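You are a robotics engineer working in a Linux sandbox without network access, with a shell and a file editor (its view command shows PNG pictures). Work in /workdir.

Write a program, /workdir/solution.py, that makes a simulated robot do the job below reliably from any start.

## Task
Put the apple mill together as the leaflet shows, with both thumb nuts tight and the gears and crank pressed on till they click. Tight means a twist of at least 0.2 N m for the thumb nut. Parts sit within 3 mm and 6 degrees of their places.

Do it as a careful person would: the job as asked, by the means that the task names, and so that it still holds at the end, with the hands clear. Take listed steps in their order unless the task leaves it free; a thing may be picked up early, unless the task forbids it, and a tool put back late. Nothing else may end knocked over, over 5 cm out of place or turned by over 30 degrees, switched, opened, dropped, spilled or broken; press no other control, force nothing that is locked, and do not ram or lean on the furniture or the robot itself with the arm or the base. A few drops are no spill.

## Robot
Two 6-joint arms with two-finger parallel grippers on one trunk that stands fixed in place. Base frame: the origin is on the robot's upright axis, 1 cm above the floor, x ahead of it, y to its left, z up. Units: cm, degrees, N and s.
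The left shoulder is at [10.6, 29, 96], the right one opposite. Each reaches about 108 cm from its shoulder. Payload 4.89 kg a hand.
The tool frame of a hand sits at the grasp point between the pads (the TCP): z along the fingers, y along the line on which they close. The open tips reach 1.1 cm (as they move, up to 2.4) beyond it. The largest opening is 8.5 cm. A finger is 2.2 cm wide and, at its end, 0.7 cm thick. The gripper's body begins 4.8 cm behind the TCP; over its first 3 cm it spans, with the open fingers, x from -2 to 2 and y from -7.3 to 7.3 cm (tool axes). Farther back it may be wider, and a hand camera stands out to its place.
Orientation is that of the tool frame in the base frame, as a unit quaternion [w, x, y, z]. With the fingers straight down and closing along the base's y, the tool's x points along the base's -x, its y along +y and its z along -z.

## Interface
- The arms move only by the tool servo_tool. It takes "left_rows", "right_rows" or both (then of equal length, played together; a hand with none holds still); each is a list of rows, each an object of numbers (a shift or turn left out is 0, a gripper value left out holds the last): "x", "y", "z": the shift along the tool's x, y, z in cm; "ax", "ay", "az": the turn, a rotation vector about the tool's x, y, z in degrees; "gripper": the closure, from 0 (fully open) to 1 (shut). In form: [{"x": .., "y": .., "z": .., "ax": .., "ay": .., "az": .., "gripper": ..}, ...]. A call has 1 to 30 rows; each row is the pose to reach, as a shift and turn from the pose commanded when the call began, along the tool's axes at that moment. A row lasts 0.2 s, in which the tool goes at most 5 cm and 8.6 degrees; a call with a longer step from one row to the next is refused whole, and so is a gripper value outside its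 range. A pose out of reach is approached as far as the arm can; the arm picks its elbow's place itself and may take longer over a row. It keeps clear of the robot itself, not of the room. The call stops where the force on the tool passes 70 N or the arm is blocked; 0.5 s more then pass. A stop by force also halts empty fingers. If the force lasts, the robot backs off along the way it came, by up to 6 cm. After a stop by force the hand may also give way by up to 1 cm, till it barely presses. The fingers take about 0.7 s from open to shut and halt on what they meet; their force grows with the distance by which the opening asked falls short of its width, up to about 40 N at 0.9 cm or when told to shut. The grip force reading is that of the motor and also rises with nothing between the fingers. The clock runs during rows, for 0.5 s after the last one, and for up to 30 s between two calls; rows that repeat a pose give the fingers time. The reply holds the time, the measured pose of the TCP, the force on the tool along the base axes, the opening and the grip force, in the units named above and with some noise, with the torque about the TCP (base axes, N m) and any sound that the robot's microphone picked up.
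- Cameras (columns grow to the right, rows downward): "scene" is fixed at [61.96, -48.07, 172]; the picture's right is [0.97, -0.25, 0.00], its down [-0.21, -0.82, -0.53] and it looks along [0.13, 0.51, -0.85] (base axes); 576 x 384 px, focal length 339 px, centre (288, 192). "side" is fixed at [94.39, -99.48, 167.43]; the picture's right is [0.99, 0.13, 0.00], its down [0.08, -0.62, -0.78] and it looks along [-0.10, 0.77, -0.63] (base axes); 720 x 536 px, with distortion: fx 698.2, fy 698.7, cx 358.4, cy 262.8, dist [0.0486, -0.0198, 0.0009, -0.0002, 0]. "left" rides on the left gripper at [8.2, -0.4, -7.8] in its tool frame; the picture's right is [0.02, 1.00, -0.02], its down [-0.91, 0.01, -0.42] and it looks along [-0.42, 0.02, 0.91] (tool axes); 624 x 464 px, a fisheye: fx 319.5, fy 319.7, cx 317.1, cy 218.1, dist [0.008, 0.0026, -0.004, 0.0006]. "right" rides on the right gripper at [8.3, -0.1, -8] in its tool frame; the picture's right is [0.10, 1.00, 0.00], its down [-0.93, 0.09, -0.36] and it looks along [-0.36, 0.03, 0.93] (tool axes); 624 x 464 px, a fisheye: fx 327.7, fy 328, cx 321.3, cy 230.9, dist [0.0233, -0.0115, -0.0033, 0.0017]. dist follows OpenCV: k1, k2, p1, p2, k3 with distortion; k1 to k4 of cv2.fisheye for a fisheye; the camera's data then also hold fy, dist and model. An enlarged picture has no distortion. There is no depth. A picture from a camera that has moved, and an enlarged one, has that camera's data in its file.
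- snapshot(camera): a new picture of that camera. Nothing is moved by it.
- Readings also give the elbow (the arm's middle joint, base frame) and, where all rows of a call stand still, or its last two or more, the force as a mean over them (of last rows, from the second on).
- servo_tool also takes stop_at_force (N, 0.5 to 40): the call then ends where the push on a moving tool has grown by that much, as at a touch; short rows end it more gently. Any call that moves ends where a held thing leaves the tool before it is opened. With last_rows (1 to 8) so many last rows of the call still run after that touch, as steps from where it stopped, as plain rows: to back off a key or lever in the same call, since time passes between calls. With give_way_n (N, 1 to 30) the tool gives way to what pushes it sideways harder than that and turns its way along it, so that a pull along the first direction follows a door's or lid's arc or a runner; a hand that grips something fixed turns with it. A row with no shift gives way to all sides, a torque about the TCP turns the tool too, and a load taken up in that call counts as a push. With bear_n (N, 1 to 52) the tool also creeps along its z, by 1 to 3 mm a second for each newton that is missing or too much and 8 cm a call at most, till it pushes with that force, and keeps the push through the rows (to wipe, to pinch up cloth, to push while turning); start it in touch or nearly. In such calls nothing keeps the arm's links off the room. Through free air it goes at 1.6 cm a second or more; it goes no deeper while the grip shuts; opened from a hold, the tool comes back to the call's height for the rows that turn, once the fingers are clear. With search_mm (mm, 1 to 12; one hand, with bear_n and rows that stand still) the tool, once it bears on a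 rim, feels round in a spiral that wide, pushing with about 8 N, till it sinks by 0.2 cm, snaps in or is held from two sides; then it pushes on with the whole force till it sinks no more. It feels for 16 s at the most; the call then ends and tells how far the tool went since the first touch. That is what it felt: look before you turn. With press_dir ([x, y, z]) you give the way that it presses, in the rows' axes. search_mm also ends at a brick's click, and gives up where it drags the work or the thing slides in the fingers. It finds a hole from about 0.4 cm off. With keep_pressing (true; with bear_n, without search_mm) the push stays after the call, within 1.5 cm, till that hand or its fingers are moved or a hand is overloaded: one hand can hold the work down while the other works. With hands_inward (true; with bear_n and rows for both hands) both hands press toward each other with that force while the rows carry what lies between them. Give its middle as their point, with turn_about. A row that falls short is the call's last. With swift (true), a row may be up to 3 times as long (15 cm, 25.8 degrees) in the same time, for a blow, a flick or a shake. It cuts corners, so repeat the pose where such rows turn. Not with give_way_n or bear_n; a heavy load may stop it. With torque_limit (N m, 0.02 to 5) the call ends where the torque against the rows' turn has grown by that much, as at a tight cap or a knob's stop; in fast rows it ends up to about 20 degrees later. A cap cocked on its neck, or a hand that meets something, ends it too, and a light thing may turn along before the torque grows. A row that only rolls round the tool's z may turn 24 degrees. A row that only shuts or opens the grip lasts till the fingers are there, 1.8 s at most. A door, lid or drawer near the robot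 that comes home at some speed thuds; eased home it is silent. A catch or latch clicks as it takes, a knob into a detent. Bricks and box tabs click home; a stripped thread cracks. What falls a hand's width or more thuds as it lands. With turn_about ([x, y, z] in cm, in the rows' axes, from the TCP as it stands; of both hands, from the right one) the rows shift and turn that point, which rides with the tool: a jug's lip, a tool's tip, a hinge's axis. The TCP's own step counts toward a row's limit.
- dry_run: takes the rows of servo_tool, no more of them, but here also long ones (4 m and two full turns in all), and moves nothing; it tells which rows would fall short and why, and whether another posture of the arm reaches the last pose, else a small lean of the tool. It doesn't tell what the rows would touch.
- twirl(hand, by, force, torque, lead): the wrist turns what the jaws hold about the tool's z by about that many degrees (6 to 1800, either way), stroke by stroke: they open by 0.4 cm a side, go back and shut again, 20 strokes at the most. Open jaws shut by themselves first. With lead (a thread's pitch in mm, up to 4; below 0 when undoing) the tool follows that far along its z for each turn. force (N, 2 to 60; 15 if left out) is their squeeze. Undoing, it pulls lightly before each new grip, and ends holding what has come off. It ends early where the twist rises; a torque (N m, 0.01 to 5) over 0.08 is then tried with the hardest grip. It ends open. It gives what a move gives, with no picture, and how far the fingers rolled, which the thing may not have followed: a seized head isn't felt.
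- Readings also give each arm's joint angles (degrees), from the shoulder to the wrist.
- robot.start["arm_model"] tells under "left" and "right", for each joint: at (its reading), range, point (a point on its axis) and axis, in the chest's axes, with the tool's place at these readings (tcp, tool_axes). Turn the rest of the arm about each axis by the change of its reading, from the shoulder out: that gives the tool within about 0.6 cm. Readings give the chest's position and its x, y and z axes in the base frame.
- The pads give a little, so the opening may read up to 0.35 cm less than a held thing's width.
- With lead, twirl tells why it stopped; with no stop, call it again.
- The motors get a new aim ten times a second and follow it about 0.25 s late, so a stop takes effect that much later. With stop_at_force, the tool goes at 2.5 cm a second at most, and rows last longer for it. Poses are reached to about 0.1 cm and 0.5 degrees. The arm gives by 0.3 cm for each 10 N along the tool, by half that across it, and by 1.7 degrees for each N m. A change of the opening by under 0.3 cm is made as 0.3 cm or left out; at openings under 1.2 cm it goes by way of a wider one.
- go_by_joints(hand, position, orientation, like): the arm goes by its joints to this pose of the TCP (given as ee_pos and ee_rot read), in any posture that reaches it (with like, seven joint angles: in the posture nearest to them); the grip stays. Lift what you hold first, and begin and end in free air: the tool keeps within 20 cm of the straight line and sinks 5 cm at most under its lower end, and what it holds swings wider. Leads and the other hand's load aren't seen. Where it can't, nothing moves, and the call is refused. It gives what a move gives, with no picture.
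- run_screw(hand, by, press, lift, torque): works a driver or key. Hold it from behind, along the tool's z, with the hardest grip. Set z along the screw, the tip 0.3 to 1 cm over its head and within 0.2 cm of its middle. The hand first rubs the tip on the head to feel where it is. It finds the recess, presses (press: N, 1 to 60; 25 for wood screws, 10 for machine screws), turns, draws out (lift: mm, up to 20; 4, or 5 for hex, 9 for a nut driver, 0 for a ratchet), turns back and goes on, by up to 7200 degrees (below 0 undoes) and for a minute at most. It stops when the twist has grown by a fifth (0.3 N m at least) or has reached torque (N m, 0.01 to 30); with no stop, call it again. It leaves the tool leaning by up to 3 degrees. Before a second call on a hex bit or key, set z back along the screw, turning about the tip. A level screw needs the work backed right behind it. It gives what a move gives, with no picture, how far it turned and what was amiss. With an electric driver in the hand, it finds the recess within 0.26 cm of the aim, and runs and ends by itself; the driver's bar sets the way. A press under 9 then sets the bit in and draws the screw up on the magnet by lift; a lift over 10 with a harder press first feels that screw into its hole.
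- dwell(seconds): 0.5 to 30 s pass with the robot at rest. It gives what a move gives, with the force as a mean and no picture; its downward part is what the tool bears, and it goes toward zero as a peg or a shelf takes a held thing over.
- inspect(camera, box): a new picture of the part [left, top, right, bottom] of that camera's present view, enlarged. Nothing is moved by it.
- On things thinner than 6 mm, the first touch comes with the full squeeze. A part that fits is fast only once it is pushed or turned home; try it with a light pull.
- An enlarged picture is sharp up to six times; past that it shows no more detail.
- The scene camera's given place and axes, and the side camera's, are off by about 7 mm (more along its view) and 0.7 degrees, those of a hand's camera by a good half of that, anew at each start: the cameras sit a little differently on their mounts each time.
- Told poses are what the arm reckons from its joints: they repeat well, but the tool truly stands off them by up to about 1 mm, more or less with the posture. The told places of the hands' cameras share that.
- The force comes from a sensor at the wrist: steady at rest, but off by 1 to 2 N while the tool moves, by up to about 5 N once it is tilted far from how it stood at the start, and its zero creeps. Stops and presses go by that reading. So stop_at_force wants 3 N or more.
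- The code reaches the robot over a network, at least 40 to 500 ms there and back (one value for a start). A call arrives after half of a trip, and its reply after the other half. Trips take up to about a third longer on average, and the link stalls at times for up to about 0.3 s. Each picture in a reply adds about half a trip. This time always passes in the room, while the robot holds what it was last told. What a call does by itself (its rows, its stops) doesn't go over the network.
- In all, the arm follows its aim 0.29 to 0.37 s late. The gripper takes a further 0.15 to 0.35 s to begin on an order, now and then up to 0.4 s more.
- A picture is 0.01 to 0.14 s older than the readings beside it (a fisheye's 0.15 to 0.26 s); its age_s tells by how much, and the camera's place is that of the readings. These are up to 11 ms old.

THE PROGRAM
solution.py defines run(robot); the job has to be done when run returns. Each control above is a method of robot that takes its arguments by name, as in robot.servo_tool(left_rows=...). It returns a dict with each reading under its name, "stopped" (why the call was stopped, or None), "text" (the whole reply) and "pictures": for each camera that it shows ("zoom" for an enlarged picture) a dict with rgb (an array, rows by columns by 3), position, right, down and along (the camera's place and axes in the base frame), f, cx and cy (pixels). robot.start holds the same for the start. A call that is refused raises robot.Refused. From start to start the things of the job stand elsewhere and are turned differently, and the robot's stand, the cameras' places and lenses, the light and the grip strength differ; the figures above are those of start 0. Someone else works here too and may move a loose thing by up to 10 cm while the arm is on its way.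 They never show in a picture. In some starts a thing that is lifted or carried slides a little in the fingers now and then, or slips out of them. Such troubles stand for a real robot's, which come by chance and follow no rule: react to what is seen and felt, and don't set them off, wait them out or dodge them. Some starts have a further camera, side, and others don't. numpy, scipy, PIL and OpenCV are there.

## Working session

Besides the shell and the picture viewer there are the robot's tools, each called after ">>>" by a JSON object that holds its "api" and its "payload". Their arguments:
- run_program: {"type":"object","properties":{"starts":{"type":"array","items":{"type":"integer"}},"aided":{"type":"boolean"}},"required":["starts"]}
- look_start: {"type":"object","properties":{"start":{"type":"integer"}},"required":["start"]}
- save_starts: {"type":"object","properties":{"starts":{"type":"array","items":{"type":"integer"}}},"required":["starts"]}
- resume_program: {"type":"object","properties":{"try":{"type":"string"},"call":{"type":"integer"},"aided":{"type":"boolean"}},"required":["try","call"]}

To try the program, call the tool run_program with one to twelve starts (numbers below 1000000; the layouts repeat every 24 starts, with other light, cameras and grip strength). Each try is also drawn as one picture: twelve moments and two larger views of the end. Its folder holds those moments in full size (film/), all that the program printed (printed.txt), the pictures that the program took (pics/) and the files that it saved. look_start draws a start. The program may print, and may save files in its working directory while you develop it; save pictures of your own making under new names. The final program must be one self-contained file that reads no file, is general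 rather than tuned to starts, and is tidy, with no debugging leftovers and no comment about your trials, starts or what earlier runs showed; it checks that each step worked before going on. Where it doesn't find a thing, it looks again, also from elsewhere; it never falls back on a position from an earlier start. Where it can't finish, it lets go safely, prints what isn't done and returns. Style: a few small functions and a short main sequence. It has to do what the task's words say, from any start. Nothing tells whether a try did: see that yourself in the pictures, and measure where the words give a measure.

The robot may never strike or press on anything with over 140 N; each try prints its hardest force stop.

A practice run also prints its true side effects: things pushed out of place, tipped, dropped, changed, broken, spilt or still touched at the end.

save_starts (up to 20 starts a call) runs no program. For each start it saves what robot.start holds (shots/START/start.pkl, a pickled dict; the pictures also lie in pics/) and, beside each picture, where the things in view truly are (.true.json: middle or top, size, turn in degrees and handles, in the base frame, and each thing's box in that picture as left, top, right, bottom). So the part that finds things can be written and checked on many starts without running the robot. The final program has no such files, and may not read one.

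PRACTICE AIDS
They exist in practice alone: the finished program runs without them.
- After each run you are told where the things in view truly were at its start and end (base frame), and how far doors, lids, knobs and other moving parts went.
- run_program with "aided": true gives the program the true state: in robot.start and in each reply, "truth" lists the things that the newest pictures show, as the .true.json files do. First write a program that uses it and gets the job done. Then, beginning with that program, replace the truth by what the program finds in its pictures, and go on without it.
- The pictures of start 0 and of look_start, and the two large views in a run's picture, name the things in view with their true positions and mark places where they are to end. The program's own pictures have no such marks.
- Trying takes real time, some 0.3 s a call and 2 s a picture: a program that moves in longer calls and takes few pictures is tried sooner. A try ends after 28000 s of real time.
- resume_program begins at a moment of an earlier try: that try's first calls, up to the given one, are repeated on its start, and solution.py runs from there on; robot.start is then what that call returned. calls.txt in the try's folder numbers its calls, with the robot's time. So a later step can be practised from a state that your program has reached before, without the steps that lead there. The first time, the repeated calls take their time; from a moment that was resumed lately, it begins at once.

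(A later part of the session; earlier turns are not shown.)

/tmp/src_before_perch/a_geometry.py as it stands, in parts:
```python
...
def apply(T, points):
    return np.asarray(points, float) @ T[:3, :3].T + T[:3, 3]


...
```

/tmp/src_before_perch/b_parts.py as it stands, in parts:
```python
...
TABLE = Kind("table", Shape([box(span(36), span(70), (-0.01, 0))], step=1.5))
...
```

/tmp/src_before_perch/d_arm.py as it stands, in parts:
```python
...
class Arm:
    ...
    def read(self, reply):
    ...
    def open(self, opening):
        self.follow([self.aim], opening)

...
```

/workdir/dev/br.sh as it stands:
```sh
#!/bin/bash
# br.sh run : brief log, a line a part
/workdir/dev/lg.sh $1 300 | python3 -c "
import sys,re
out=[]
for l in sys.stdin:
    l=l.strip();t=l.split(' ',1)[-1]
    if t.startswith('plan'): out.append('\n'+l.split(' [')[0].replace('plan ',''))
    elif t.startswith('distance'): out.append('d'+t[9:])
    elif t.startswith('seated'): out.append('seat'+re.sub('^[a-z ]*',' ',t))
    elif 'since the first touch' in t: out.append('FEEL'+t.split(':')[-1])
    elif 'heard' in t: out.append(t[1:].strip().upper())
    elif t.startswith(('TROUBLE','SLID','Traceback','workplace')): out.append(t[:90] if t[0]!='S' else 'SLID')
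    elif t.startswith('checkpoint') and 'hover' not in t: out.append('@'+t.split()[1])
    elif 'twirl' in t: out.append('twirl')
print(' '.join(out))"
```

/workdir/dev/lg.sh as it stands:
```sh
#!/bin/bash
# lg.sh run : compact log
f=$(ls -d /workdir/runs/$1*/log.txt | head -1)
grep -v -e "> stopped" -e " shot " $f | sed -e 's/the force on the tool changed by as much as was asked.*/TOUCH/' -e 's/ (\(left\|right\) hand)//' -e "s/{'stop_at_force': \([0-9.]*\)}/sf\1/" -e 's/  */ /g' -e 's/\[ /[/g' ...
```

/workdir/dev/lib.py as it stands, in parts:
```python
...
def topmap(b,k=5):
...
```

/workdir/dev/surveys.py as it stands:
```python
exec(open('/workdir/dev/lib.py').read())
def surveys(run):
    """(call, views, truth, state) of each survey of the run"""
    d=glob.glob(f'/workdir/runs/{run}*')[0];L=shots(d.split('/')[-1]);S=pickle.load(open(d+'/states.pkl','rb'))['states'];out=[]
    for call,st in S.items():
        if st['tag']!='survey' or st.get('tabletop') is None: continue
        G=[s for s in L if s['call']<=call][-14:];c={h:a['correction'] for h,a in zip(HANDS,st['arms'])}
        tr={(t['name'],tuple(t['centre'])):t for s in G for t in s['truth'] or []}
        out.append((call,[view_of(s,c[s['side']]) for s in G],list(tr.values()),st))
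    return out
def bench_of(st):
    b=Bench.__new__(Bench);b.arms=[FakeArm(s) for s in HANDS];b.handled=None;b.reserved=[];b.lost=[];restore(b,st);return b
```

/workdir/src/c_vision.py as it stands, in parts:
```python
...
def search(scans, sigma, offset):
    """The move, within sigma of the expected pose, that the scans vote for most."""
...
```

>>> {"api": "run_program", "payload": {"starts": [80,81,82,83,104,105,106,107], "aided": true}}

```text
start 80: the program ran to its end; ended at 1689 s after 669 calls; force stops 0; side effects: ac crank on the floor; picture: runs/035_start80/film.png
truly, at the start (base frame, cm): mill frame middle [88.8, 19.9, 81.3], turned 96.0 degrees; pulp dish middle [59.9, 40.0, 76.4], turned -173.0 degrees; long roller middle [71.9, 42.1, 78.1], turned -163.0 degrees; short roller middle [80.9, 43.6, 78.1], turned -163.0 degrees; scraper board middle [58.8, 49.5, 78.5], turned -98.0 degrees; bearing bar middle [71.4, -22.2, 74.8], turned -157.0 degrees; scraper board middle [56.8, 57.3, 78.5], turned -101.0 degrees; bearing bar middle [94.3, -21.6, 74.8], turned -99.0 degrees; hopper middle [91.2, -4.0, 78.4], turned 31.0 degrees; finger guard middle [69.0, 68.5, 75.3], turned -176.0 degrees; large gear middle [83.5, -27.7, 75.6], turned -106.0 degrees; small gear middle [65.6, 18.8, 75.6], turned 32.0 degrees; crank middle [63.6, 0.7, 75.4], turned -6.0 degrees; thumb nut middle [75.7, -13.9, 75.2], turned -157.0 degrees; thumb nut middle [66.1, 26.0, 75.2], turned 162.0 degrees
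truly, at the end (base frame, cm): mill frame middle [71.5, 16.6, 81.3], turned 173.0 degrees; pulp dish middle [71.4, 15.4, 77.8], turned -7.0 degrees; long roller middle [68.7, 17.3, 85.6], turned 173.0 degrees; short roller middle [74.3, 15.5, 85.6], turned 173.0 degrees; scraper board middle [77.9, 14.6, 86.5], turned 173.0 degrees; bearing bar middle [70.5, 8.3, 86.9], turned 173.0 degrees; scraper board middle [64.9, 16.1, 86.5], turned -7.0 degrees; bearing bar middle [72.2, 22.4, 86.9], turned 173.0 degrees; hopper middle [91.2, -4.0, 78.4], turned 31.0 degrees; finger guard middle [69.0, 68.5, 75.3], turned -176.0 degrees; large gear middle [69.7, 25.1, 85.6], turned -7.0 degrees; small gear middle [75.3, 24.5, 85.6], turned 173.0 degrees; crank middle [72.2, 12.2, 1.4], turned 141.0 degrees; thumb nut middle [70.6, 8.3, 89.2], turned -161.0 degrees; thumb nut middle [72.2, 22.4, 89.2], turned 63.0 degrees
DROP thumb nut way
Mishap: let go.
DROP short roller seat
Mishap: let go.
DROP scraper board seat
Mishap: let go.
Mishap: the crank slipped out of the fingers.
Mishap: the crank is not to be seen.
Mishap: the crank is not to be seen.
Mishap: the crank is not to be seen.
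Mishap: the crank is not to be seen.
Mishap: the crank is not to be seen.
Mishap: the crank is not to be seen.
Mishap: the crank is not to be seen.
Not fitted: crank, hopper, finger guard.

start 81: the program ran to its end; ended at 903 s after 317 calls; force stops 0; side effects: none; picture: runs/035_start81/film.png
truly, at the start (base frame, cm): mill frame middle [82.0, 15.7, 81.8], turned -81.0 degrees; pulp dish middle [70.6, 33.5, 77.0], turned -151.0 degrees; long roller middle [97.2, 39.1, 78.7], turned -47.0 degrees; short roller middle [91.9, 46.4, 78.7], turned -47.0 degrees; scraper board middle [66.8, 42.2, 79.1], turned -65.0 degrees; bearing bar middle [104.2, -28.6, 75.3], turned 156.0 degrees; scraper board middle [68.7, 50.5, 79.1], turned -86.0 degrees; bearing bar middle [101.6, -18.8, 75.3], turned 25.0 degrees; hopper middle [99.3, -3.7, 79.0], turned 22.0 degrees; finger guard middle [79.5, 65.6, 75.8], turned -62.0 degrees; large gear middle [87.7, -24.9, 76.1], turned 9.0 degrees; small gear middle [79.9, -8.0, 76.1], turned -57.0 degrees; crank middle [77.2, -34.1, 75.9], turned 49.0 degrees; thumb nut middle [65.1, 10.1, 75.7], turned -35.0 degrees; thumb nut middle [77.0, -17.3, 75.7], turned 73.0 degrees
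truly, at the end (base frame, cm): mill frame middle [78.1, 19.5, 81.8], turned -148.0 degrees; pulp dish middle [71.1, 38.7, 77.0], turned -144.0 degrees; long roller middle [97.2, 39.1, 78.7], turned -47.0 degrees; short roller middle [91.9, 46.4, 78.7], turned -47.0 degrees; scraper board middle [65.3, 44.3, 79.1], turned -40.0 degrees; bearing bar middle [104.2, -28.6, 75.3], turned 156.0 degrees; scraper board middle [68.7, 50.8, 79.1], turned -86.0 degrees; bearing bar middle [101.6, -18.8, 75.3], turned 25.0 degrees; hopper middle [99.3, -3.7, 79.0], turned 22.0 degrees; finger guard middle [79.5, 65.6, 75.8], turned -62.0 degrees; large gear middle [87.7, -24.9, 76.1], turned 9.0 degrees; small gear middle [79.9, -8.0, 76.1], turned -57.0 degrees; crank middle [77.2, -34.1, 75.9], turned 49.0 degrees; thumb nut middle [65.1, 10.1, 75.7], turned -35.0 degrees; thumb nut middle [77.0, -17.3, 75.7], turned 73.0 degrees
DROP pulp dish way
Mishap: let go.
Mishap: the fingers met something on their way to the pulp dish.
Mishap: the pulp dish is not to be seen.
Mishap: the pulp dish is not to be seen.
Mishap: the fingers met something on their way to the pulp dish.
Mishap: the pulp dish is not to be seen.
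Mishap: the pulp dish is not to be seen.
Mishap: the fingers met something on their way to the pulp dish.
Mishap: the pulp dish is not to be seen.
Not fitted: pulp dish, long roller, short roller, scraper board, bearing bar, thumb nut, small gear, large gear, crank, hopper, finger guard.

start 82: the program ran to its end; ended at 1594 s after 621 calls; force stops 0; side effects: none; picture: runs/035_start82/film.png
truly, at the start (base frame, cm): mill frame middle [83.5, -8.4, 82.0], turned -92.0 degrees; pulp dish middle [77.2, 11.5, 77.2], turned 23.0 degrees; long roller middle [87.5, -34.4, 78.9], turned -100.0 degrees; short roller middle [90.2, -25.7, 78.9], turned -100.0 degrees; scraper board middle [70.9, 18.7, 79.3], turned -82.0 degrees; bearing bar middle [64.2, -41.8, 75.5], turned -97.0 degrees; scraper board middle [74.2, 26.9, 79.3], turned -84.0 degrees; bearing bar middle [96.7, -53.5, 75.5], turned -76.0 degrees; hopper middle [102.9, 18.9, 79.2], turned 60.0 degrees; finger guard middle [94.6, 41.2, 76.0], turned 36.0 degrees; large gear middle [67.4, -13.9, 76.3], turned -98.0 degrees; small gear middle [71.1, -34.8, 76.3], turned -93.0 degrees; crank middle [80.5, -51.4, 76.1], turned 161.0 degrees; thumb nut middle [64.6, -28.2, 75.9], turned 122.0 degrees; thumb nut middle [63.5, -2.1, 75.9], turned -32.0 degrees
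truly, at the end (base frame, cm): mill frame middle [73.8, -8.3, 82.0], turned -171.0 degrees; pulp dish middle [73.9, -9.6, 78.6], turned 10.0 degrees; long roller middle [70.9, -8.4, 86.4], turned -171.0 degrees; short roller middle [76.8, -8.5, 86.4], turned -171.0 degrees; scraper board middle [67.5, -10.6, 87.3], turned 9.0 degrees; bearing bar middle [72.9, -2.5, 87.7], turned -171.0 degrees; scraper board middle [80.5, -8.5, 87.3], turned 9.0 degrees; bearing bar middle [75.2, -16.6, 87.7], turned -171.0 degrees; hopper middle [102.9, 18.9, 79.2], turned 60.0 degrees; finger guard middle [96.0, 42.2, 76.0], turned 34.0 degrees; large gear middle [81.1, 48.0, 76.3], turned -174.0 degrees; small gear middle [74.8, 2.0, 78.1], turned 16.0 degrees; crank middle [80.5, -51.4, 76.1], turned 161.0 degrees; thumb nut middle [75.1, -16.6, 90.0], turned 106.0 degrees; thumb nut middle [72.8, -2.5, 90.0], turned -42.0 degrees
DROP pulp dish way
Mishap: let go.
DROP large gear way
Mishap: let go.
DROP thumb nut seat
Mishap: let go.
DROP small gear seat
Mishap: let go.
Mishap: there is no way to move the small gear.
Mishap: there is no way to move the small gear.
Mishap: the small gear is not to be seen.
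Mishap: there is no way to move the small gear.
Mishap: there is no way to move the small gear.
Mishap: there is no way to move the small gear.
Mishap: there is no way to move the small gear.
Not fitted: small gear, large gear, crank, hopper, finger guard.

start 83: the program ran to its end; ended at 1861 s after 692 calls; force stops 0; side effects: ac drive was dropped, not set down; ac tub was dropped, not set down; ac nut0 was dropped, not set down; picture: runs/035_start83/film.png
truly, at the start (base frame, cm): mill frame middle [80.3, -8.4, 80.2], turned -81.0 degrees; pulp dish middle [68.5, 12.5, 75.3], turned -21.0 degrees; long roller middle [90.4, 25.4, 77.0], turned 127.0 degrees; short roller middle [95.0, 17.6, 77.0], turned 127.0 degrees; scraper board middle [72.6, 22.9, 77.4], turned -100.0 degrees; bearing bar middle [85.0, -44.8, 73.7], turned -23.0 degrees; scraper board middle [72.6, 31.6, 77.4], turned -109.0 degrees; bearing bar middle [66.1, -50.8, 73.7], turned -152.0 degrees; hopper middle [89.0, -27.8, 77.3], turned -162.0 degrees; finger guard middle [89.0, 42.3, 74.2], turned -17.0 degrees; large gear middle [63.4, -15.0, 74.5], turned -28.0 degrees; small gear middle [66.5, -27.4, 74.5], turned 4.0 degrees; crank middle [65.7, -32.9, 75.9], turned -97.0 degrees; thumb nut middle [91.8, -51.9, 74.1], turned 79.0 degrees; thumb nut middle [97.1, -16.0, 74.1], turned -19.0 degrees
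truly, at the end (base frame, cm): mill frame middle [75.5, -0.7, 80.2], turned -25.0 degrees; pulp dish middle [75.9, 0.4, 76.7], turned -25.0 degrees; long roller middle [78.0, -2.3, 84.5], turned -26.0 degrees; short roller middle [73.2, 1.2, 84.5], turned -26.0 degrees; scraper board middle [82.0, -2.4, 85.4], turned -25.0 degrees; bearing bar middle [79.1, 6.8, 85.8], turned 155.0 degrees; scraper board middle [70.1, 3.3, 85.4], turned 155.0 degrees; bearing bar middle [72.9, -6.0, 85.8], turned 155.0 degrees; hopper middle [76.0, 0.6, 91.8], turned -25.0 degrees; finger guard middle [76.0, 0.6, 95.9], turned -25.0 degrees; large gear middle [74.5, -9.4, 84.5], turned 154.0 degrees; small gear middle [69.3, -7.0, 84.5], turned -25.0 degrees; crank middle [72.6, -13.3, 81.5], turned -26.0 degrees; thumb nut middle [73.0, -6.0, 88.1], turned -77.0 degrees; thumb nut middle [79.1, 6.9, 88.1], turned 18.0 degrees
DROP pulp dish way
Mishap: let go.
DROP long roller way
Mishap: let go.
DROP short roller seat
Mishap: let go.
DROP thumb nut way
Mishap: let go.
Mishap: the thumb nut is not where it was.
Mishap: the thumb nut is not where it was.
Mishap: the fingers met something on their way to the hopper.
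The mill is put together.

start 104: the program ran to its end; ended at 1292 s after 544 calls; force stops 0; side effects: none; picture: runs/035_start104/film.png
truly, at the start (base frame, cm): mill frame middle [88.8, 19.9, 81.3], turned 96.0 degrees; pulp dish middle [59.9, 40.0, 76.4], turned -173.0 degrees; long roller middle [71.9, 42.1, 78.1], turned -163.0 degrees; short roller middle [80.9, 43.6, 78.1], turned -163.0 degrees; scraper board middle [58.8, 49.5, 78.5], turned -98.0 degrees; bearing bar middle [71.4, -22.2, 74.8], turned -157.0 degrees; scraper board middle [56.8, 57.3, 78.5], turned -101.0 degrees; bearing bar middle [94.3, -21.6, 74.8], turned -99.0 degrees; hopper middle [91.2, -4.0, 78.4], turned 31.0 degrees; finger guard middle [69.0, 68.5, 75.3], turned -176.0 degrees; large gear middle [83.5, -27.7, 75.6], turned -106.0 degrees; small gear middle [65.6, 18.8, 75.6], turned 32.0 degrees; crank middle [63.6, 0.6, 75.4], turned -6.0 degrees; thumb nut middle [75.7, -13.9, 75.2], turned -157.0 degrees; thumb nut middle [66.1, 26.0, 75.2], turned 162.0 degrees
truly, at the end (base frame, cm): mill frame middle [69.8, -0.5, 81.3], turned -166.0 degrees; pulp dish middle [70.1, -1.7, 77.8], turned 14.0 degrees; long roller middle [66.9, -0.8, 85.6], turned -167.0 degrees; short roller middle [72.7, -0.5, 85.6], turned -166.0 degrees; scraper board middle [63.7, -3.3, 86.5], turned -166.0 degrees; bearing bar middle [71.8, -8.6, 86.9], turned -166.0 degrees; scraper board middle [76.5, -0.2, 86.5], turned -166.0 degrees; bearing bar middle [68.4, 5.2, 86.9], turned -167.0 degrees; hopper middle [70.0, -1.8, 92.9], turned -166.0 degrees; finger guard middle [69.9, -1.8, 97.0], turned -166.0 degrees; large gear middle [65.0, 6.8, 85.6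], turned 13.0 degrees; small gear middle [70.6, 8.3, 85.6], turned -166.0 degrees; crank middle [64.0, 11.1, 82.6], turned -167.0 degrees; thumb nut middle [71.7, -8.6, 89.2], turned 38.0 degrees; thumb nut middle [68.4, 5.2, 89.2], turned 99.0 degrees
DROP thumb nut seat
Mishap: let go.
Mishap: the fingers missed the finger guard.
The mill is put together.

start 105: the program ran to its end; ended at 3257 s after 1607 calls; force stops 0; side effects: ac frame is still touched; ac idle was dropped, not set down; ac drive was dropped, not set down; ac side0 was dropped, not set down; picture: runs/035_start105/film.png
truly, at the start (base frame, cm): mill frame middle [82.0, 15.7, 81.8], turned -81.0 degrees; pulp dish middle [70.6, 33.5, 77.0], turned -151.0 degrees; long roller middle [97.2, 39.1, 78.7], turned -47.0 degrees; short roller middle [91.9, 46.4, 78.7], turned -47.0 degrees; scraper board middle [66.8, 42.2, 79.1], turned -65.0 degrees; bearing bar middle [104.2, -28.6, 75.3], turned 156.0 degrees; scraper board middle [68.7, 50.5, 79.1], turned -86.0 degrees; bearing bar middle [101.6, -18.8, 75.3], turned 25.0 degrees; hopper middle [99.3, -3.7, 79.0], turned 22.0 degrees; finger guard middle [79.5, 65.6, 75.8], turned -62.0 degrees; large gear middle [87.7, -24.9, 76.1], turned 9.0 degrees; small gear middle [79.9, -8.0, 76.1], turned -57.0 degrees; crank middle [77.4, -33.9, 75.9], turned 49.0 degrees; thumb nut middle [65.1, 10.1, 75.7], turned -35.0 degrees; thumb nut middle [77.0, -17.3, 75.7], turned 73.0 degrees
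truly, at the end (base frame, cm): mill frame middle [74.1, 23.0, 81.8], turned -32.0 degrees; pulp dish middle [74.8, 24.0, 78.4], turned 148.0 degrees; long roller middle [76.3, 21.2, 86.2], turned -32.0 degrees; short roller middle [72.1, 25.2, 86.2], turned -32.0 degrees; scraper board middle [70.3, 58.8, 75.4], turned 142.0 degrees; bearing bar middle [104.2, -28.6, 75.3], turned 156.0 degrees; scraper board middle [68.9, 27.3, 87.6], turned -32.0 degrees; bearing bar middle [101.6, -18.8, 75.3], turned 25.0 degrees; hopper middle [99.3, -3.7, 79.0], turned 22.0 degrees; finger guard middle [79.5, 65.6, 75.8], turned -62.0 degrees; large gear middle [87.7, -24.9, 76.1], turned 9.0 degrees; small gear middle [79.9, -8.0, 76.1], turned -57.0 degrees; crank middle [77.4, -33.9, 75.9], turned 49.0 degrees; thumb nut middle [65.1, 10.1, 75.7], turned -35.0 degrees; thumb nut middle [77.0, -17.3, 75.7], turned 73.0 degrees; roller rest middle [95.7, 43.2, 76.8], turned -46.0 degrees
Mishap: the pulp dish doesn't go into its place.
Mishap: the pulp dish doesn't go into its place.
Mishap: the long roller slipped out of the fingers.
DROP long roller way
Mishap: let go.
DROP long roller seat
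Mishap: let go.
DROP short roller way
Mishap: let go.
DROP scraper board seat
Mishap: let go.
Mishap: the scraper board doesn't go into its place.
Mishap: the scraper board doesn't go into its place.
Mishap: the scraper board doesn't go into its place.
Mishap: the scraper board doesn't go into its place.
Mishap: the scraper board doesn't go into its place.
Mishap: the scraper board slipped out of the fingers.
Mishap: the scraper board doesn't go into its place.
Not fitted: scraper board, bearing bar, thumb nut, small gear, large gear, crank, hopper, finger guard.

start 106: the program ran to its end; ended at 2745 s after 1258 calls; force stops 0; side effects: none; picture: runs/035_start106/film.png
truly, at the start (base frame, cm): mill frame middle [83.5, -8.4, 82.0], turned -92.0 degrees; pulp dish middle [77.2, 11.5, 77.2], turned 23.0 degrees; long roller middle [87.5, -34.4, 78.9], turned -100.0 degrees; short roller middle [90.2, -25.7, 78.9], turned -100.0 degrees; scraper board middle [70.9, 18.7, 79.3], turned -82.0 degrees; bearing bar middle [64.2, -41.8, 75.5], turned -97.0 degrees; scraper board middle [74.2, 26.9, 79.3], turned -84.0 degrees; bearing bar middle [96.7, -53.5, 75.5], turned -76.0 degrees; hopper middle [102.9, 18.9, 79.2], turned 60.0 degrees; finger guard middle [94.6, 41.2, 76.0], turned 36.0 degrees; large gear middle [67.4, -13.9, 76.3], turned -98.0 degrees; small gear middle [71.1, -34.8, 76.3], turned -93.0 degrees; crank middle [80.4, -51.3, 76.1], turned 162.0 degrees; thumb nut middle [64.6, -28.2, 75.9], turned 122.0 degrees; thumb nut middle [63.5, -2.1, 75.9], turned -32.0 degrees; roller rest middle [89.9, -30.3, 77.0], turned -100.0 degrees
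truly, at the end (base frame, cm): mill frame middle [73.5, 3.5, 82.0], turned -3.0 degrees; pulp dish middle [73.6, 4.8, 78.6], turned -3.0 degrees; long roller middle [76.3, 3.0, 86.4], turned -3.0 degrees; short roller middle [70.7, 4.4, 86.4], turned -3.0 degrees; scraper board middle [80.1, 4.4, 87.3], turned 177.0 degrees; bearing bar middle [81.0, -11.9, 75.5], turned 173.0 degrees; scraper board middle [67.0, 5.2, 87.3], turned 177.0 degrees; bearing bar middle [73.2, -2.4, 87.7], turned -3.0 degrees; hopper middle [102.9, 18.9, 79.2], turned 60.0 degrees; finger guard middle [94.6, 41.2, 76.0], turned 36.0 degrees; large gear middle [67.4, -13.9, 76.3], turned -98.0 degrees; small gear middle [71.1, -34.8, 76.3], turned -93.0 degrees; crank middle [80.4, -51.3, 76.1], turned 162.0 degrees; thumb nut middle [64.6, -28.2, 75.9], turned 122.0 degrees; thumb nut middle [90.0, 54.0, 75.9], turned 101.0 degrees
DROP scraper board way
Mishap: let go.
Mishap: the left arm was stopped in row 23 (left hand): the arm was blocked (forearm on something outside); the commanded pose is now the measured one.
Mishap: the scraper board doesn't go into its place.
DROP bearing bar seat
Mishap: let go.
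Mishap: the bearing bar doesn't go into its place.
Mishap: the bearing bar doesn't go into its place.
Mishap: the bearing bar doesn't go into its place.
Mishap: the bearing bar doesn't go into its place.
Mishap: the bearing bar doesn't go into its place.
Mishap: the bearing bar doesn't go into its place.
Mishap: the bearing bar doesn't go into its place.
Not fitted: bearing bar, thumb nut, small gear, large gear, crank, hopper, finger guard.

start 107: the program ran to its end; ended at 1547 s after 610 calls; force stops 0; side effects: none; picture: runs/035_start107/film.png
truly, at the start (base frame, cm): mill frame middle [80.3, -8.4, 80.2], turned -81.0 degrees; pulp dish middle [68.5, 12.5, 75.3], turned -21.0 degrees; long roller middle [90.4, 25.4, 77.0], turned 127.0 degrees; short roller middle [95.0, 17.6, 77.0], turned 127.0 degrees; scraper board middle [72.6, 22.9, 77.4], turned -100.0 degrees; bearing bar middle [85.0, -44.8, 73.7], turned -23.0 degrees; scraper board middle [72.6, 31.6, 77.4], turned -109.0 degrees; bearing bar middle [66.1, -50.8, 73.7], turned -152.0 degrees; hopper middle [89.0, -27.7, 77.3], turned -162.0 degrees; finger guard middle [89.0, 42.3, 74.2], turned -17.0 degrees; large gear middle [63.4, -15.0, 74.5], turned -28.0 degrees; small gear middle [66.5, -27.4, 74.5], turned 4.0 degrees; crank middle [65.7, -32.9, 75.9], turned -97.0 degrees; thumb nut middle [91.8, -51.9, 74.1], turned 79.0 degrees; thumb nut middle [97.1, -16.0, 74.1], turned -19.0 degrees
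truly, at the end (base frame, cm): mill frame middle [71.2, 3.1, 80.2], turned -7.0 degrees; pulp dish middle [71.4, 4.4, 76.7], turned 173.0 degrees; long roller middle [74.1, 2.3, 84.5], turned -7.0 degrees; short roller middle [68.4, 4.1, 84.5], turned -7.0 degrees; scraper board middle [77.9, 3.6, 85.4], turned -7.0 degrees; bearing bar middle [70.6, -2.7, 85.8], turned -7.0 degrees; scraper board middle [64.8, 5.2, 85.4], turned -7.0 degrees; bearing bar middle [81.1, -12.0, 73.7], turned 176.0 degrees; hopper middle [69.0, -54.0, 77.3], turned 72.0 degrees; finger guard middle [89.0, 42.3, 74.2], turned -17.0 degrees; large gear middle [63.4, -15.0, 74.5], turned -28.0 degrees; small gear middle [66.5, -27.4, 74.5], turned 4.0 degrees; crank middle [65.4, -32.6, 75.9], turned -92.0 degrees; thumb nut middle [91.8, -51.9, 74.1], turned 79.0 degrees; thumb nut middle [97.1, -16.0, 74.1], turned -19.0 degrees
Mishap: the fingers met something on their way to the pulp dish.
DROP bearing bar way
Mishap: let go.
DROP bearing bar seat
Mishap: let go.
Mishap: the bearing bar doesn't go into its place.
Mishap: the bearing bar is not where it was.
Mishap: there is no way to move the bearing bar.
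Mishap: there is no way to move the bearing bar.
Mishap: there is no way to move the bearing bar.
Mishap: there is no way to move the bearing bar.
Not fitted: bearing bar, thumb nut, small gear, large gear, crank, hopper, finger guard.
```

```bash
cd /workdir && cat > dev/ctx.sh <<'EOF'
#!/bin/bash
# ctx.sh run pattern before after [nth] [width]: log round a match, without survey moves
/workdir/dev/lg.sh $1 400 | grep -v -E "#[0-9]+ [lr] [0-9]+ at .* w 8\.[45]" | sed -E 's/ err \[[^]]*\]//; s/ M \[[^]]*\]//; s/, .press_dir.: \[[^]]*\]//' | python3 -c "
import sys,re
L=sys.stdin.read().split('\n');I=[i for i,l in enumerate(L) if re.search('''$2''',l)];i=I[${5:-0}]
print('\n'.join(l.strip()[:${6:-130}] for l in L[max(0,i-$3):i+$4+1]))"
EOF
chmod +x dev/ctx.sh; dev/ctx.sh 035_start80 "crank slipped" 12 1; echo; dev/ctx.sh 035_start81 "TROUBLE DROP" 3 48 | grep -v -E " fit (bear|thumb|apple|large|small|crank|long|short|roller|finger|hopper)"
```

```text
1409 checkpoint 446 done large gear
1416 plan crank left 17.9 stopover [63. -3. 74.21] tool z [.05 .7 -.71] [.71 -.05 -.71]
1423 #447 r 30 at [40.01 -67.93 113.] F [.9 .3 -.2] w .0
1427 #448 l 27 at [61.72 -2.31 102.03] F [1.6 -1.6 1.4] w 4.19
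1428 #449 l 9 at [60.13 -5.89 83.26] F [2. -2.1 1.4] w 4.19
1430 fit crank .71 240 [.03 .08 .09 .07 -.01 .02]
1431 #451 l 3 at [60.22 -3.19 80.49] F [2. -2.3 1.6] w 4.19
1433 #452 l 11 sf6 at [60.61 .38 76.97] F [2.2 -2.4 1.4] w 4.19
1435 #453 l 1 at [60.61 .37 76.98] F [2.2 -2.2 1.7] w 2.59
1437 #454 l 7 sf16 at [60.62 .4 80.] F [2. -1.8 .5] w 2.59
1438 over 0 of 21 []
1440 #455 l 24 at [61.55 -.66 85.44] F [1.7 -1.6 1.3] w .0 stopped in row 6: the held thing left the tool; the commanded pose is n
1440 TROUBLE the crank slipped out of the fingers
1441 #456 l 1 at [61.55 -.67 85.45] F [1.8 -1.7 1.1] w 3.39

289 #42 r 7 sf16 at [66.6 29.12 82.7] F [-.5 -.1 -1.2] w .29
289 over 16 of 26 [5, 6, 7, 8, 9, 10, 11, 12, 13, 14, 15, 16, 17, 18, 19, 20]
292 #43 r 7 at [70.09 20.18 97.62] F [.1 -.2 -.9] w .29
292 TROUBLE DROP pulp dish way [74.53 24.14 92.72]
294 #44 r 5 at [70.13 20.08 97.66] F [-.2 -1. -.1] w 1.2
295 #45 r 3 at [70.52 19.11 100.51] F [-.2 -.3 .] w 1.2
295 TROUBLE let go
302 #46 r 30 at [49.55 -65.25 114.48] F [.1 .1 .7] w 1.2
303 #47 r 7 at [39.94 -67.94 113.01] F [.4 -.3 .2] w 1.2
353 fit frame .64 3378 [.06 .02 -.01 .08 -.02 .06]
354 fit scraper board .18 545 [.04 -.02 0 . .03 -.47]
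354 fit scraper board .63 478 [.26 .01 -.01 .01 -.02 .54]
368 found pulp dish .36 [71.24 38.75 74.76] 36 [. 0 1.]
381 found scraper board .64 [65.34 44.21 74.76] 140 [. . 1.]
381 checkpoint 76 survey
381 way to [78.62 18.65 74.79] -148 3.2
382 blockers []
382 way to [78.32 18.51 74.79] -163 4.2
382 plan frame left .0 direct [78.62 18.65 74.79] tool z [. 0 -1.] [. 0 -1.]
397 #77 l 18 at [76.11 14.78 96.18] F [-.8 -.1 .] w 3.36
399 fit frame .7 1011 [-.01 .01 -.06 .04 0 -.02]
400 #79 l 3 at [76.11 14.79 92.11] F [. -.2 -.1] w 3.36
402 #80 l 12 sf6 at [76.14 14.77 87.11] F [-.4 .1 .8] w 3.36
403 #81 l 1 at [76.19 14.77 87.13] F [1.2 . 1.6] w 1.79
404 #82 l 2 at [76.18 14.78 87.13] F [3.1 -.7 -17.6] w 1.79
411 #83 l 30 sf40 at [77.63 21.61 87.66] F [1.6 2.7 -15.7] w 1.79
416 #84 l 17 sf40 at [75. 24.44 87.77] F [4.3 -5.3 -11.] w 1.79
417 #85 l 4 at [75. 24.46 87.77] F [-3.4 .7 8.] w 1.79
419 #86 l 1 at [75. 24.46 87.77] F [.4 -.4 -.3] w 2.56
420 #87 l 5 at [74.92 24.43 96.33] F [.2 -.3 -.7] w 2.56
422 fit frame .72 1010 [.13 -.08 -.03 .02 -.06 .05]
422 plan pulp dish left .0 direct [78.75 18.41 76.17] tool z [. 0 -1.] [0 0 -1.]
425 #89 l 18 at [75.73 42.03 88.37] F [.5 .2 -.2] w 1.89
426 fit pulp dish .36 346 [.02 -.05 -.02 .04 .02 -.27]
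427 #91 l 3 at [75.84 41.93 84.32] F [-.1 -.4 .2] w 1.89
429 #92 l 11 sf6 at [75.85 42.05 81.63] F [-.4 -.1 2.] w 1.89 stopped in row 8: TOUCH
429 TROUBLE the fingers met something on their way to the pulp dish
429 #93 l 1 at [75.85 42.05 81.62] F [.1 -.1 .1] w 2.69
431 #94 l 12 sf10 at [75.81 42. 86.61] F [-.1 .2 -.6] w 2.69
```

```bash
cd /workdir && cat dev/see.py dev/tv.py; python3 - <<'EOF'
exec(open('/workdir/dev/surveys.py').read())
S=pickle.load(open('runs/035_start80/states.pkl','rb'))['states']
st=list(S.values())[-9];b=bench_of(st);print(apply(b.tabletop,TABLE.shape.solids[0].low))
cv2.imwrite('/tmp/m.png',topmap(b,4))
EOF
```

```text
# see.py run shot[:zoom]... : overlays of the fits made on those shots
exec(open('/workdir/dev/lib.py').read())
run=glob.glob(f'/workdir/runs/{sys.argv[1]}*')[0].split('/')[-1];L=shots(run);FT=pickle.load(open(f'/workdir/runs/{run}/states.pkl','rb'))['fits'];K=kinds();ims=[]
for a in sys.argv[2:]:
    raw=a.endswith('r');a=a.rstrip('r');n,k=(a.split(':')+['1'])[:2];n=int(n);k=float(k);v=view_of(L[n]);fs={f['name']:f for f in FT if f['shot']==n}
    items=[(K[f['name']].shape,f['pose']) for f in fs.values()]
    im=draw(v,[] if raw else items,k=k)
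    if k>1:
        small=min(items,key=lambda i:i[0].radius) if items else None
        c=v.project(apply(small[1],small[0].middle[None]))[0] if small else v.project(apply(L[n]['pose'],np.array([[0,0,2.]])))[0]
        x,y=np.clip(c*k-(312,232),0,np.array(im.shape[1::-1])-(624,464)).astype(int);im=im[y:y+464,x:x+624].copy()
    cv2.putText(im,str(n),(5,18),0,.6,(255,255,0),2);ims.append(im)
sheet(ims,min(len(ims),2 if len(ims)<5 else 3),sc=1 if len(ims)<5 else .8)
# tv.py run name [from to]: for the shots with a fit of that thing: truth in the tool frame, and the fits' errors against the truth
exec(open('/workdir/dev/lib.py').read())
d=glob.glob(f'/workdir/runs/{sys.argv[1]}*')[0];L=pickle.load(open(d+'/shots.pkl','rb'));FT=pickle.load(open(d+'/states.pkl','rb'))['fits'];K=kinds();name=sys.argv[2]
lo,hi=map(int,sys.argv[3:5]) if len(sys.argv)>3 else (0,1e9)
for n,s in enumerate(L):
    fs=[f for f in FT if f['shot']==n and name in f['name']]
    ts=[t for t in s['truth'] or [] if name in t['name']]
    if not fs or not ts or not lo<=s['call']<=hi: continue
    sh=K[fs[0]['name']].shape;t=min(ts,key=lambda t:norm(t['centre']-apply(fs[0]['pose'],sh.middle)))
    r=lambda v:str(np.round(v,2).tolist()).replace(',','')
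    print(n,'#%d'%s['call'],'true',r(t['centre']),t['yaw'],t.get('tilt',''),'in tool',r(apply(inv(s['pose']),t['centre'])),'exp',r(apply(fs[0]['expected'],sh.middle)-t['centre']),*[f"| {f['score']:.2f} {r(apply(f['pose'],sh.middle)-t['centre'])}" for f in fs])
[[ 67.7  -52.81  74.2 ]
 [138.39 -39.14  74.2 ]
 [111.8   98.31  74.2 ]
 [ 41.11  84.64  74.2 ]]
```

```bash
cd /workdir && dev/br.sh 035_start105 | cut -c1-420 | head -24; dev/ctx.sh 035_start105 "plan pulp dish" 0 34; python3 dev/tv.py 035_start105 dish 0 110
```

```text
@34 
252 pulp dish right 3.4 direct SLID 
298 frame left .0 direct 
330 frame left .0 direct 
345 pulp dish right 3.3 direct SLID d.36 d.37 d.4 d.35 d.37 d.39 d.4 d.41 d.38 d.37 d.35 d.39 d.45 d.36 d.35 d.33 d.39 d.38 d.36 d.37 d.45 d.39 d.36 d.41 d.37 d.41 d.38 d.41 d.47 d.36 d.4 d.34 d.38 d.39 d.36 d.39 d.45 d.44 d.4 d.38 d.41 d.49 d.39 d.39 d.38 d.41 d.38 d.41 d.37 d.4 d.4 d.39 d.4 d.37 d.45 d.38 d.4 d.68 d.41 d.43 d.41 d.41 d.71 TROUBLE the pulp dish doesn't go into its place @321 
796 pulp dish right 3.9 direct d.28 d.3 d.29 d.26 d.4 d.36 d.27 d.32 d.3 d.42 d.35 d.29 d.35 d.57 d.42 d.51 d.29 d.38 d.49 d.44 d.39 d.33 d.31 d.26 d.27 d.41 d.32 d.26 d.34 d.28 d.43 d.33 d.28 d.32 d.28 d.44 d.27 d.4 d.41 d.58 d.44 d.41 d.26 d.43 d.31 d.24 d.39 d.46 d.44 d.3 d.34 d.23 d.26 d.27 d.26 d.42 d.46 d.3 d.34 d.48 d.48 d.48 d.43 TROUBLE the pulp dish doesn't go into its place @568 
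1253 pulp dish right 3.9 direct d-.03 d-.03 seat .56 [-.03 -.06 -.04 -.81 0 .25] @586 
1296 long roller left .3 direct TROUBLE the long roller slipped out of the fingers @626 
1388 long roller left .5 direct TROUBLE DROP long roller way [98.85 40.06 91.98] HEARD: THUD TROUBLE let go @666 
1493 long roller left .9 direct TROUBLE DROP long roller seat [81.44 18.86 89.54] TROUBLE let go @706 seat  
1621 short roller left 3.2 direct TROUBLE DROP short roller way [93.91 44.82 99.12] TROUBLE let go @745 
1762 short roller left 3.6 direct d-.02 d-.02 seat .72 [.05 .05 -.04 -.76 .01 -.21] @760 
1807 scraper board left 1.2 direct TROUBLE DROP scraper board seat [73.54 23.77 87.54] TROUBLE let go @800 
1891 scraper board left 1.2 direct d7.05 FEEL [-.73, .37, -1.21] d5.83 SLID FEEL [-.36, .11, -.53] d4.15 d4.81 d5.13 d5.19 d5.14 d5.11 d5.14 d5.09 d5.19 d5.08 d5.12 d5.2 d4.95 d5.11 d4.94 d5.14 d5.14 d4.98 d5.14 d5.12 d4.98 d5.22 TROUBLE the scraper board doesn't go into its place SLID @936 
2165 scraper board left 1.5 direct d5.75 FEEL [-.74, .32, -1.57] d4.18 FEEL [-.39, .47, -.59] d4.8 d5.43 d5.71 d5.77 d5.63 d5.72 d5.82 d5.65 d5.78 d5.66 d5.72 d5.8 d5.53 d5.77 d5.71 d5.61 d5.78 d5.53 d5.78 d5.77 d5.63 d5.76 TROUBLE the scraper board doesn't go into its place @1073 
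2454 scraper board left 1.5 direct d5.68 FEEL [-.66, .32, -1.48] d4.16 FEEL [-.52, .31, -1.63] d4.18 d5.76 d5.96 d5.92 d5.8 d5.93 d5.75 d5.79 d6.0 d5.73 d5.86 d5.86 d5.64 d6.05 d5.75 d5.74 d5.94 d5.66 d5.92 d5.86 d5.61 d6.03 TROUBLE the scraper board doesn't go into its place @1213 
2742 scraper board left 1.5 direct d5.7 FEEL [-.97, .48, -1.54] d4.17 FEEL [-.75, .43, -1.62] d3.73 d5.46 d5.63 d5.89 d5.7 d5.84 d5.83 d5.77 d5.8 d5.65 d5.79 d5.8 d5.73 d5.76 d5.71 d5.82 d5.81 d5.55 d5.79 d5.76 d5.72 d5.79 TROUBLE the scraper board doesn't go into its place @1344 
3063 scraper board left 1.5 direct SLID d5.68 FEEL [-.68, .43, -1.95] d3.79 FEEL [-.35, 1.08, -.78] d4.04 d5.19 d4.63 d4.63 d4.6 d4.59 d4.66 d4.77 d4.7 d4.73 d4.65 d4.71 d4.75 d4.77 d4.78 d4.78 d4.81 d4.8 d4.86 d4.48 d4.67 d4.43 d4.55 d4.94 TROUBLE the scraper board doesn't go into its place HEARD: THUD TROUBLE the scraper board slipped out of the fingers HEARD: THUD @1480 
3429 scraper board left 10.8 direct 
3474 scraper board left 18.4 stopover 
3500 scraper board left 1.5 direct d5.55 FEEL [.1, -.35, -.05] d5.5 FEEL [.07, -.16, -.1] d5.48 d6.0 d6.1 d6.13 d6.16 d5.83 d5.95 d6.24 d5.98 d6.2 d5.66 d5.67 d6.21 d5.64 d6.1 d6.34 d6.32 d6.35 d5.73 d6.13 d6.31 d5.76 TROUBLE the scraper board doesn't go into its place
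252 plan pulp dish right 3.4 direct [99. -42. 74.78] tool z [-.16 .3 -.94] [.14 .31 -.94]
273 #36 r 30 at [78.81 -.29 100.22] F [.5 -.1 -.5] w 1.89
274 #37 r 10 at [68.21 26.44 88.28] F [.1 -.2 -1.6] w 1.89
276 fit pulp dish .61 334 [.04 -.08 -.04 -.01 -.01 -.18]
277 #39 r 3 at [67.51 27.72 84.45] F [.1 .2 -1.1] w 1.89
279 #40 r 12 sf6 at [66.65 29.13 79.74] F [-.3 .6 -1.] w 1.89
280 #41 r 1 at [66.66 29.13 79.75] F [-.4 -.2 -.9] w .28
282 #42 r 7 sf16 at [66.65 29.1 82.72] F [. .9 -2.9] w .28
282 over 16 of 26 [5, 6, 7, 8, 9, 10, 11, 12, 13, 14, 15, 16, 17, 18, 19, 20]
289 #43 r 29 at [92.98 -41.53 82.62] F [.8 1.2 -2.3] w .28
291 fit pulp dish .46 274 [-.01 .07 -.01 .51 -.18 -.05]
291 fit pulp dish .55 276 [.01 .09 -.38 1.99 -.29 -.09]
291 SLID [.01 .08 -.37 1.76 -.26 -.08]
293 #45 r 6 sf6 at [92.95 -41.63 80.52] F [.4 1.8 -1.2] w .28
295 #46 r 15 sf4 at [92.97 -41.61 79.98] F [. 1.3 .8] w .28 stopped in row 10: TOUCH
296 #47 r 1 at [92.98 -41.58 79.89] F [.3 1.7 .6] w 1.08
297 #48 r 5 at [91.6 -44.65 88.29] F [.6 1.5 .3] w 1.08
298 fit pulp dish .6 334 [.03 .05 .02 .01 0 -.09]
298 plan frame left .0 direct [78.72 20.72 74.8] tool z [. 0 -1.] [. 0 -1.]
301 #50 r 23 at [40.04 -68.02 112.95] F [.6 . .4] w 1.08
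305 #51 l 26 at [76.1 14.66 96.28] F [-.3 . .] w 3.36
306 fit frame .77 966 [.02 .02 -.03 .01 . .07]
307 #53 l 3 at [76.15 14.68 92.19] F [-.5 -.3 .] w 3.36
309 #54 l 12 sf6 at [76.18 14.64 87.25] F [-.2 .4 .2] w 3.36
310 #55 l 1 at [76.21 14.64 87.27] F [.5 .9 1.7] w 1.79
311 #56 l 2 at [76.18 14.67 87.3] F [2. -.5 -16.3] w 1.79
318 #57 l 30 sf40 at [75.74 13.68 88.06] F [1.5 -2.3 -14.8] w 1.96
321 #58 l 8 sf40 at [74.67 14.91 88.06] F [2.1 -1.5 -14.3] w 1.96
322 #59 l 4 at [74.7 14.86 88.01] F [-2.7 -.1 3.8] w 1.89
324 #60 l 1 at [74.71 14.82 88.03] F [. .4 -.2] w 2.55
325 #61 l 5 at [74.71 14.95 96.29] F [-.1 -.2 -.6] w 2.55
329 fit frame .76 969 [.23 .09 -.03 -.05 -.02 -2.56]
330 way to [78.99 20.51 74.75] -32 2.7
330 blockers []
330 way to [74.2 20.7 74.75] 5 3.5
16 #38 true [70.6 33.5 77.0] -151.0 0 in tool [0.93 5.51 12.31] exp [0.08 0.01 0.11] | 0.61 [0.01 0.06 0.06]
17 #44 true [98.9 -42.0 79.5] 156.0 2 in tool [0.82 5.6 3.63] exp [0.01 -0.01 0.45] | 0.46 [0.0 -0.06 0.44] | 0.55 [0.0 -0.02 0.07]
18 #49 true [98.9 -42.1 77.0] 156.0 0 in tool [0.81 5.54 12.5] exp [0.1 0.1 0.0] | 0.60 [0.05 0.07 0.02]
23 #76 true [98.9 -42.1 77.0] 156.0 0 in tool [-1.11 -5.52 11.92] exp [0.05 0.07 0.02] | 0.57 [0.05 0.09 0.0]
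24 #82 true [79.0 20.3 90.8] 147.0 4 in tool [-1.05 -5.59 3.52] exp [0.06 0.05 0.64] | 0.26 [0.03 0.08 0.67] | 0.43 [0.12 0.17 0.05]
25 #84 true [79.0 20.2 79.4] 147.0 3 in tool [-1.0 -5.61 3.47] exp [0.04 0.13 0.28] | 0.02 [0.04 0.13 0.28] | 0.56 [-0.33 -0.47 0.06]
```

```bash
cd /workdir && dev/ctx.sh 035_start105 "plan pulp dish" 0 38 1 | tail -32; python3 dev/tv.py 035_start105 dish 100 590 | grep -v "76.9\]\|77.0\]"; python3 dev/see.py 035_start105 24 25 26 27
```

```text
360 #80 r 7 sf16 at [93.13 -41.24 82.6] F [.6 .9 -1.8] w .28
364 #81 r 24 at [73.41 21.93 94.11] F [-.1 1. -1.4] w .28
365 fit pulp dish .26 238 [.04 . .03 .32 .05 -.29]
366 fit pulp dish .43 245 [.03 -.05 -.58 2.02 -.28 -.12]
366 SLID [.04 .03 -.32 .94 -.22 -.19]
366 fit frame .77 597 [-.11 -.04 .01 .04 -.04 .03]
371 #83 r 25 sf6 at [73.35 21.85 82.58] F [.6 .9 -1.4] w .28
373 fit pulp dish .02 15 [0 0 . 0 . 0]
373 fit pulp dish .56 16 [-.01 .62 -.23 -2.24 -.1 -.16]
373 fit frame .72 294 [-.01 .02 .04 . .02 .02]
373 hover off [-.03 . .02 -.04 .21 .09]
373 checkpoint 84 hover pulp dish
375 #85 r 9 sf3.5 at [73.35 21.84 81.71] F [.5 .3 .5] w .28 stopped in row 7: TOUCH
375 distance .36
376 #86 r 3 at [73.31 21.79 81.93] F [-.2 .6 -2.] w .28
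377 #87 r 2 sf5 at [73.31 21.81 81.98] F [. .5 -2.] w .28
378 #88 r 6 sf3.5 at [73.36 21.82 81.73] F [.6 .8 .6] w .28 stopped in row 4: TOUCH
378 distance .37
379 #89 r 3 at [73.32 21.76 81.93] F [-.1 .4 -2.] w .28
380 #90 r 3 sf5 at [73.46 21.89 81.91] F [.8 1.1 -1.7] w .28
382 #91 r 6 sf3.5 at [73.48 21.95 81.78] F [-.2 .9 -.6] w .28 stopped in row 4: TOUCH
382 distance .4
383 #92 r 3 at [73.43 21.88 81.93] F [.4 .8 -2.] w .28
384 #93 r 4 sf5 at [73.25 21.93 81.95] F [1.1 . -1.5] w .28
386 #94 r 6 sf3.5 at [73.26 21.92 81.73] F [. -.3 .6] w .28 stopped in row 4: TOUCH
386 distance .35
387 #95 r 3 at [73.25 21.84 82.04] F [-1. . -1.3] w .28
388 #96 r 4 sf5 at [73.35 21.68 81.93] F [.2 1.2 -2.1] w .28
390 #97 r 6 sf3.5 at [73.4 21.82 81.75] F [.5 .7 .1] w .28 stopped in row 4: TOUCH
390 distance .37
391 #98 r 3 at [73.38 21.73 81.93] F [-1.5 2.4 -2.2] w .28
393 #99 r 4 sf5 at [73.39 21.95 81.97] F [-.3 .1 -2.4] w .28
26 #146 true [79.1 20.2 78.6] 147.0 3 in tool [-0.97 -5.61 3.49] exp [0.06 0.15 0.3] | 0.00 [0.06 0.15 0.3] | 0.00 [0.06 0.15 0.3]
27 #150 true [79.2 20.2 91.2] 148.0 3 in tool [-1.03 -5.68 3.49] exp [-0.03 0.14 0.3] | 0.41 [-0.02 0.16 0.24] | 0.42 [-0.05 0.13 0.28]
28 #152 true [79.0 20.2 79.3] 148.0 3 in tool [-1.03 -5.61 3.51] exp [0.02 0.09 0.32] | 0.03 [0.02 0.09 0.32] | 0.63 [-0.26 -0.37 0.11]
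29 #214 true [79.1 20.2 78.6] 147.0 3 in tool [-1.06 -5.61 3.53] exp [0.02 0.07 0.32] | 0.00 [0.02 0.07 0.32] | 0.00 [0.02 0.07 0.32]
30 #218 true [79.2 20.1 91.2] 147.0 3 in tool [-1.09 -5.66 3.48] exp [-0.05 0.07 0.28] | 0.41 [-0.05 0.09 0.22] | 0.43 [-0.01 0.11 0.11]
31 #220 true [79.0 20.2 79.3] 147.0 2 in tool [-1.02 -5.58 3.57] exp [0.05 0.07 0.37] | 0.02 [0.05 0.08 0.37] | 0.54 [-0.31 -0.5 0.16]
32 #280 true [79.1 20.1 78.8] 148.0 3 in tool [-1.02 -5.67 3.51] exp [-0.02 0.14 0.32] | 0.00 [-0.02 0.14 0.32] | 0.00 [-0.02 0.14 0.32]
33 #286 true [93.0 -36.2 79.9] -175.0 3 in tool [-1.02 -5.57 3.47] exp [-0.0 0.11 0.27] | 0.48 [-0.01 0.1 0.25] | 0.46 [-0.01 0.06 0.33]
50 #330 true [79.1 20.3 91.1] 147.0 2 in tool [-1.16 -5.68 3.21] exp [-0.08 0.0 0.3] | 0.42 [-0.06 0.08 0.24] | 0.42 [-0.07 0.09 0.32]
51 #332 true [79.0 20.3 79.4] 147.0 2 in tool [-1.15 -5.64 3.14] exp [-0.04 -0.01 0.23] | 0.10 [-0.04 -0.01 0.2] | 0.42 [0.01 0.06 0.09]
52 #392 true [79.2 20.3 78.6] 147.0 2 in tool [-1.2 -5.63 3.14] exp [-0.05 -0.04 0.22] | 0.00 [-0.05 -0.04 0.22] | 0.00 [-0.05 -0.04 0.22]
53 #396 true [79.2 20.3 91.2] 147.0 2 in tool [-1.13 -5.63 3.16] exp [-0.01 0.01 0.26] | 0.42 [0.01 0.08 0.18] | 0.43 [0.07 0.14 0.12]
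54 #398 true [79.1 20.3 79.3] 147.0 2 in tool [-1.14 -5.64 3.22] exp [-0.04 -0.01 0.31] | 0.07 [-0.04 -0.01 0.28] | 0.43 [0.0 0.06 0.17]
55 #400 true [79.1 20.4 79.4] 147.0 2 in tool [-1.15 -5.6 3.16] exp [-0.0 -0.03 0.25] | 0.06 [-0.0 -0.03 0.22] | 0.39 [-0.04 -0.09 0.12]
56 #461 true [79.2 20.3 78.6] 147.0 2 in tool [-1.16 -5.66 3.17] exp [-0.06 0.0 0.26] | 0.00 [-0.06 0.0 0.26] | 0.00 [-0.06 0.0 0.26]
57 #465 true [79.2 20.3 91.2] 147.0 2 in tool [-1.17 -5.64 3.13] exp [-0.05 -0.01 0.21] | 0.40 [-0.03 0.05 0.15] | 0.43 [0.04 0.13 0.07]
58 #467 true [79.1 20.3 79.3] 147.0 2 in tool [-1.15 -5.66 3.21] exp [-0.06 0.0 0.3] | 0.06 [-0.06 0.0 0.28] | 0.41 [-0.04 0.03 0.16]
59 #527 true [79.2 20.2 78.6] 147.0 2 in tool [-1.13 -5.68 3.18] exp [-0.06 0.03 0.28] | 0.00 [-0.06 0.03 0.28] | 0.00 [-0.06 0.03 0.28]
60 #533 true [93.0 -36.1 80.0] -171.0 2 in tool [-1.11 -5.63 3.16] exp [-0.02 0.01 0.26] | 0.42 [-0.05 0.07 0.23] | 0.45 [-0.06 0.18 0.1]
77 #577 true [79.2 20.4 91.4] 147.0 0 in tool [1.94 -5.67 2.12] exp [-0.07 0.01 0.04] | 0.39 [-0.07 0.03 0.02] | 0.47 [0.05 0.2 -0.02]
78 #579 true [79.1 20.3 79.6] 147.0 0 in tool [1.95 -5.57 2.11] exp [0.03 -0.03 0.04] | 0.00 [0.03 -0.03 0.04] | 0.00 [0.03 -0.03 0.04]
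79 #581 true [79.1 20.4 79.5] 147.0 0 in tool [1.94 -5.65 2.18] exp [-0.06 -0.02 0.1] | 0.00 [-0.06 -0.02 0.1] | 0.00 [-0.06 -0.02 0.1]
80 #583 true [79.1 20.3 78.4] 147.0 0 in tool [1.93 -5.66 2.12] exp [-0.06 0.0 0.03] | 0.00 [-0.06 0.0 0.03] | 0.00 [-0.06 0.0 0.03]
81 #586 true [79.1 20.3 78.4] 147.0 0 in tool [1.95 -5.66 11.09] exp [-0.09 0.08 0.06] | 0.56 [-0.05 0.08 0.02]
```

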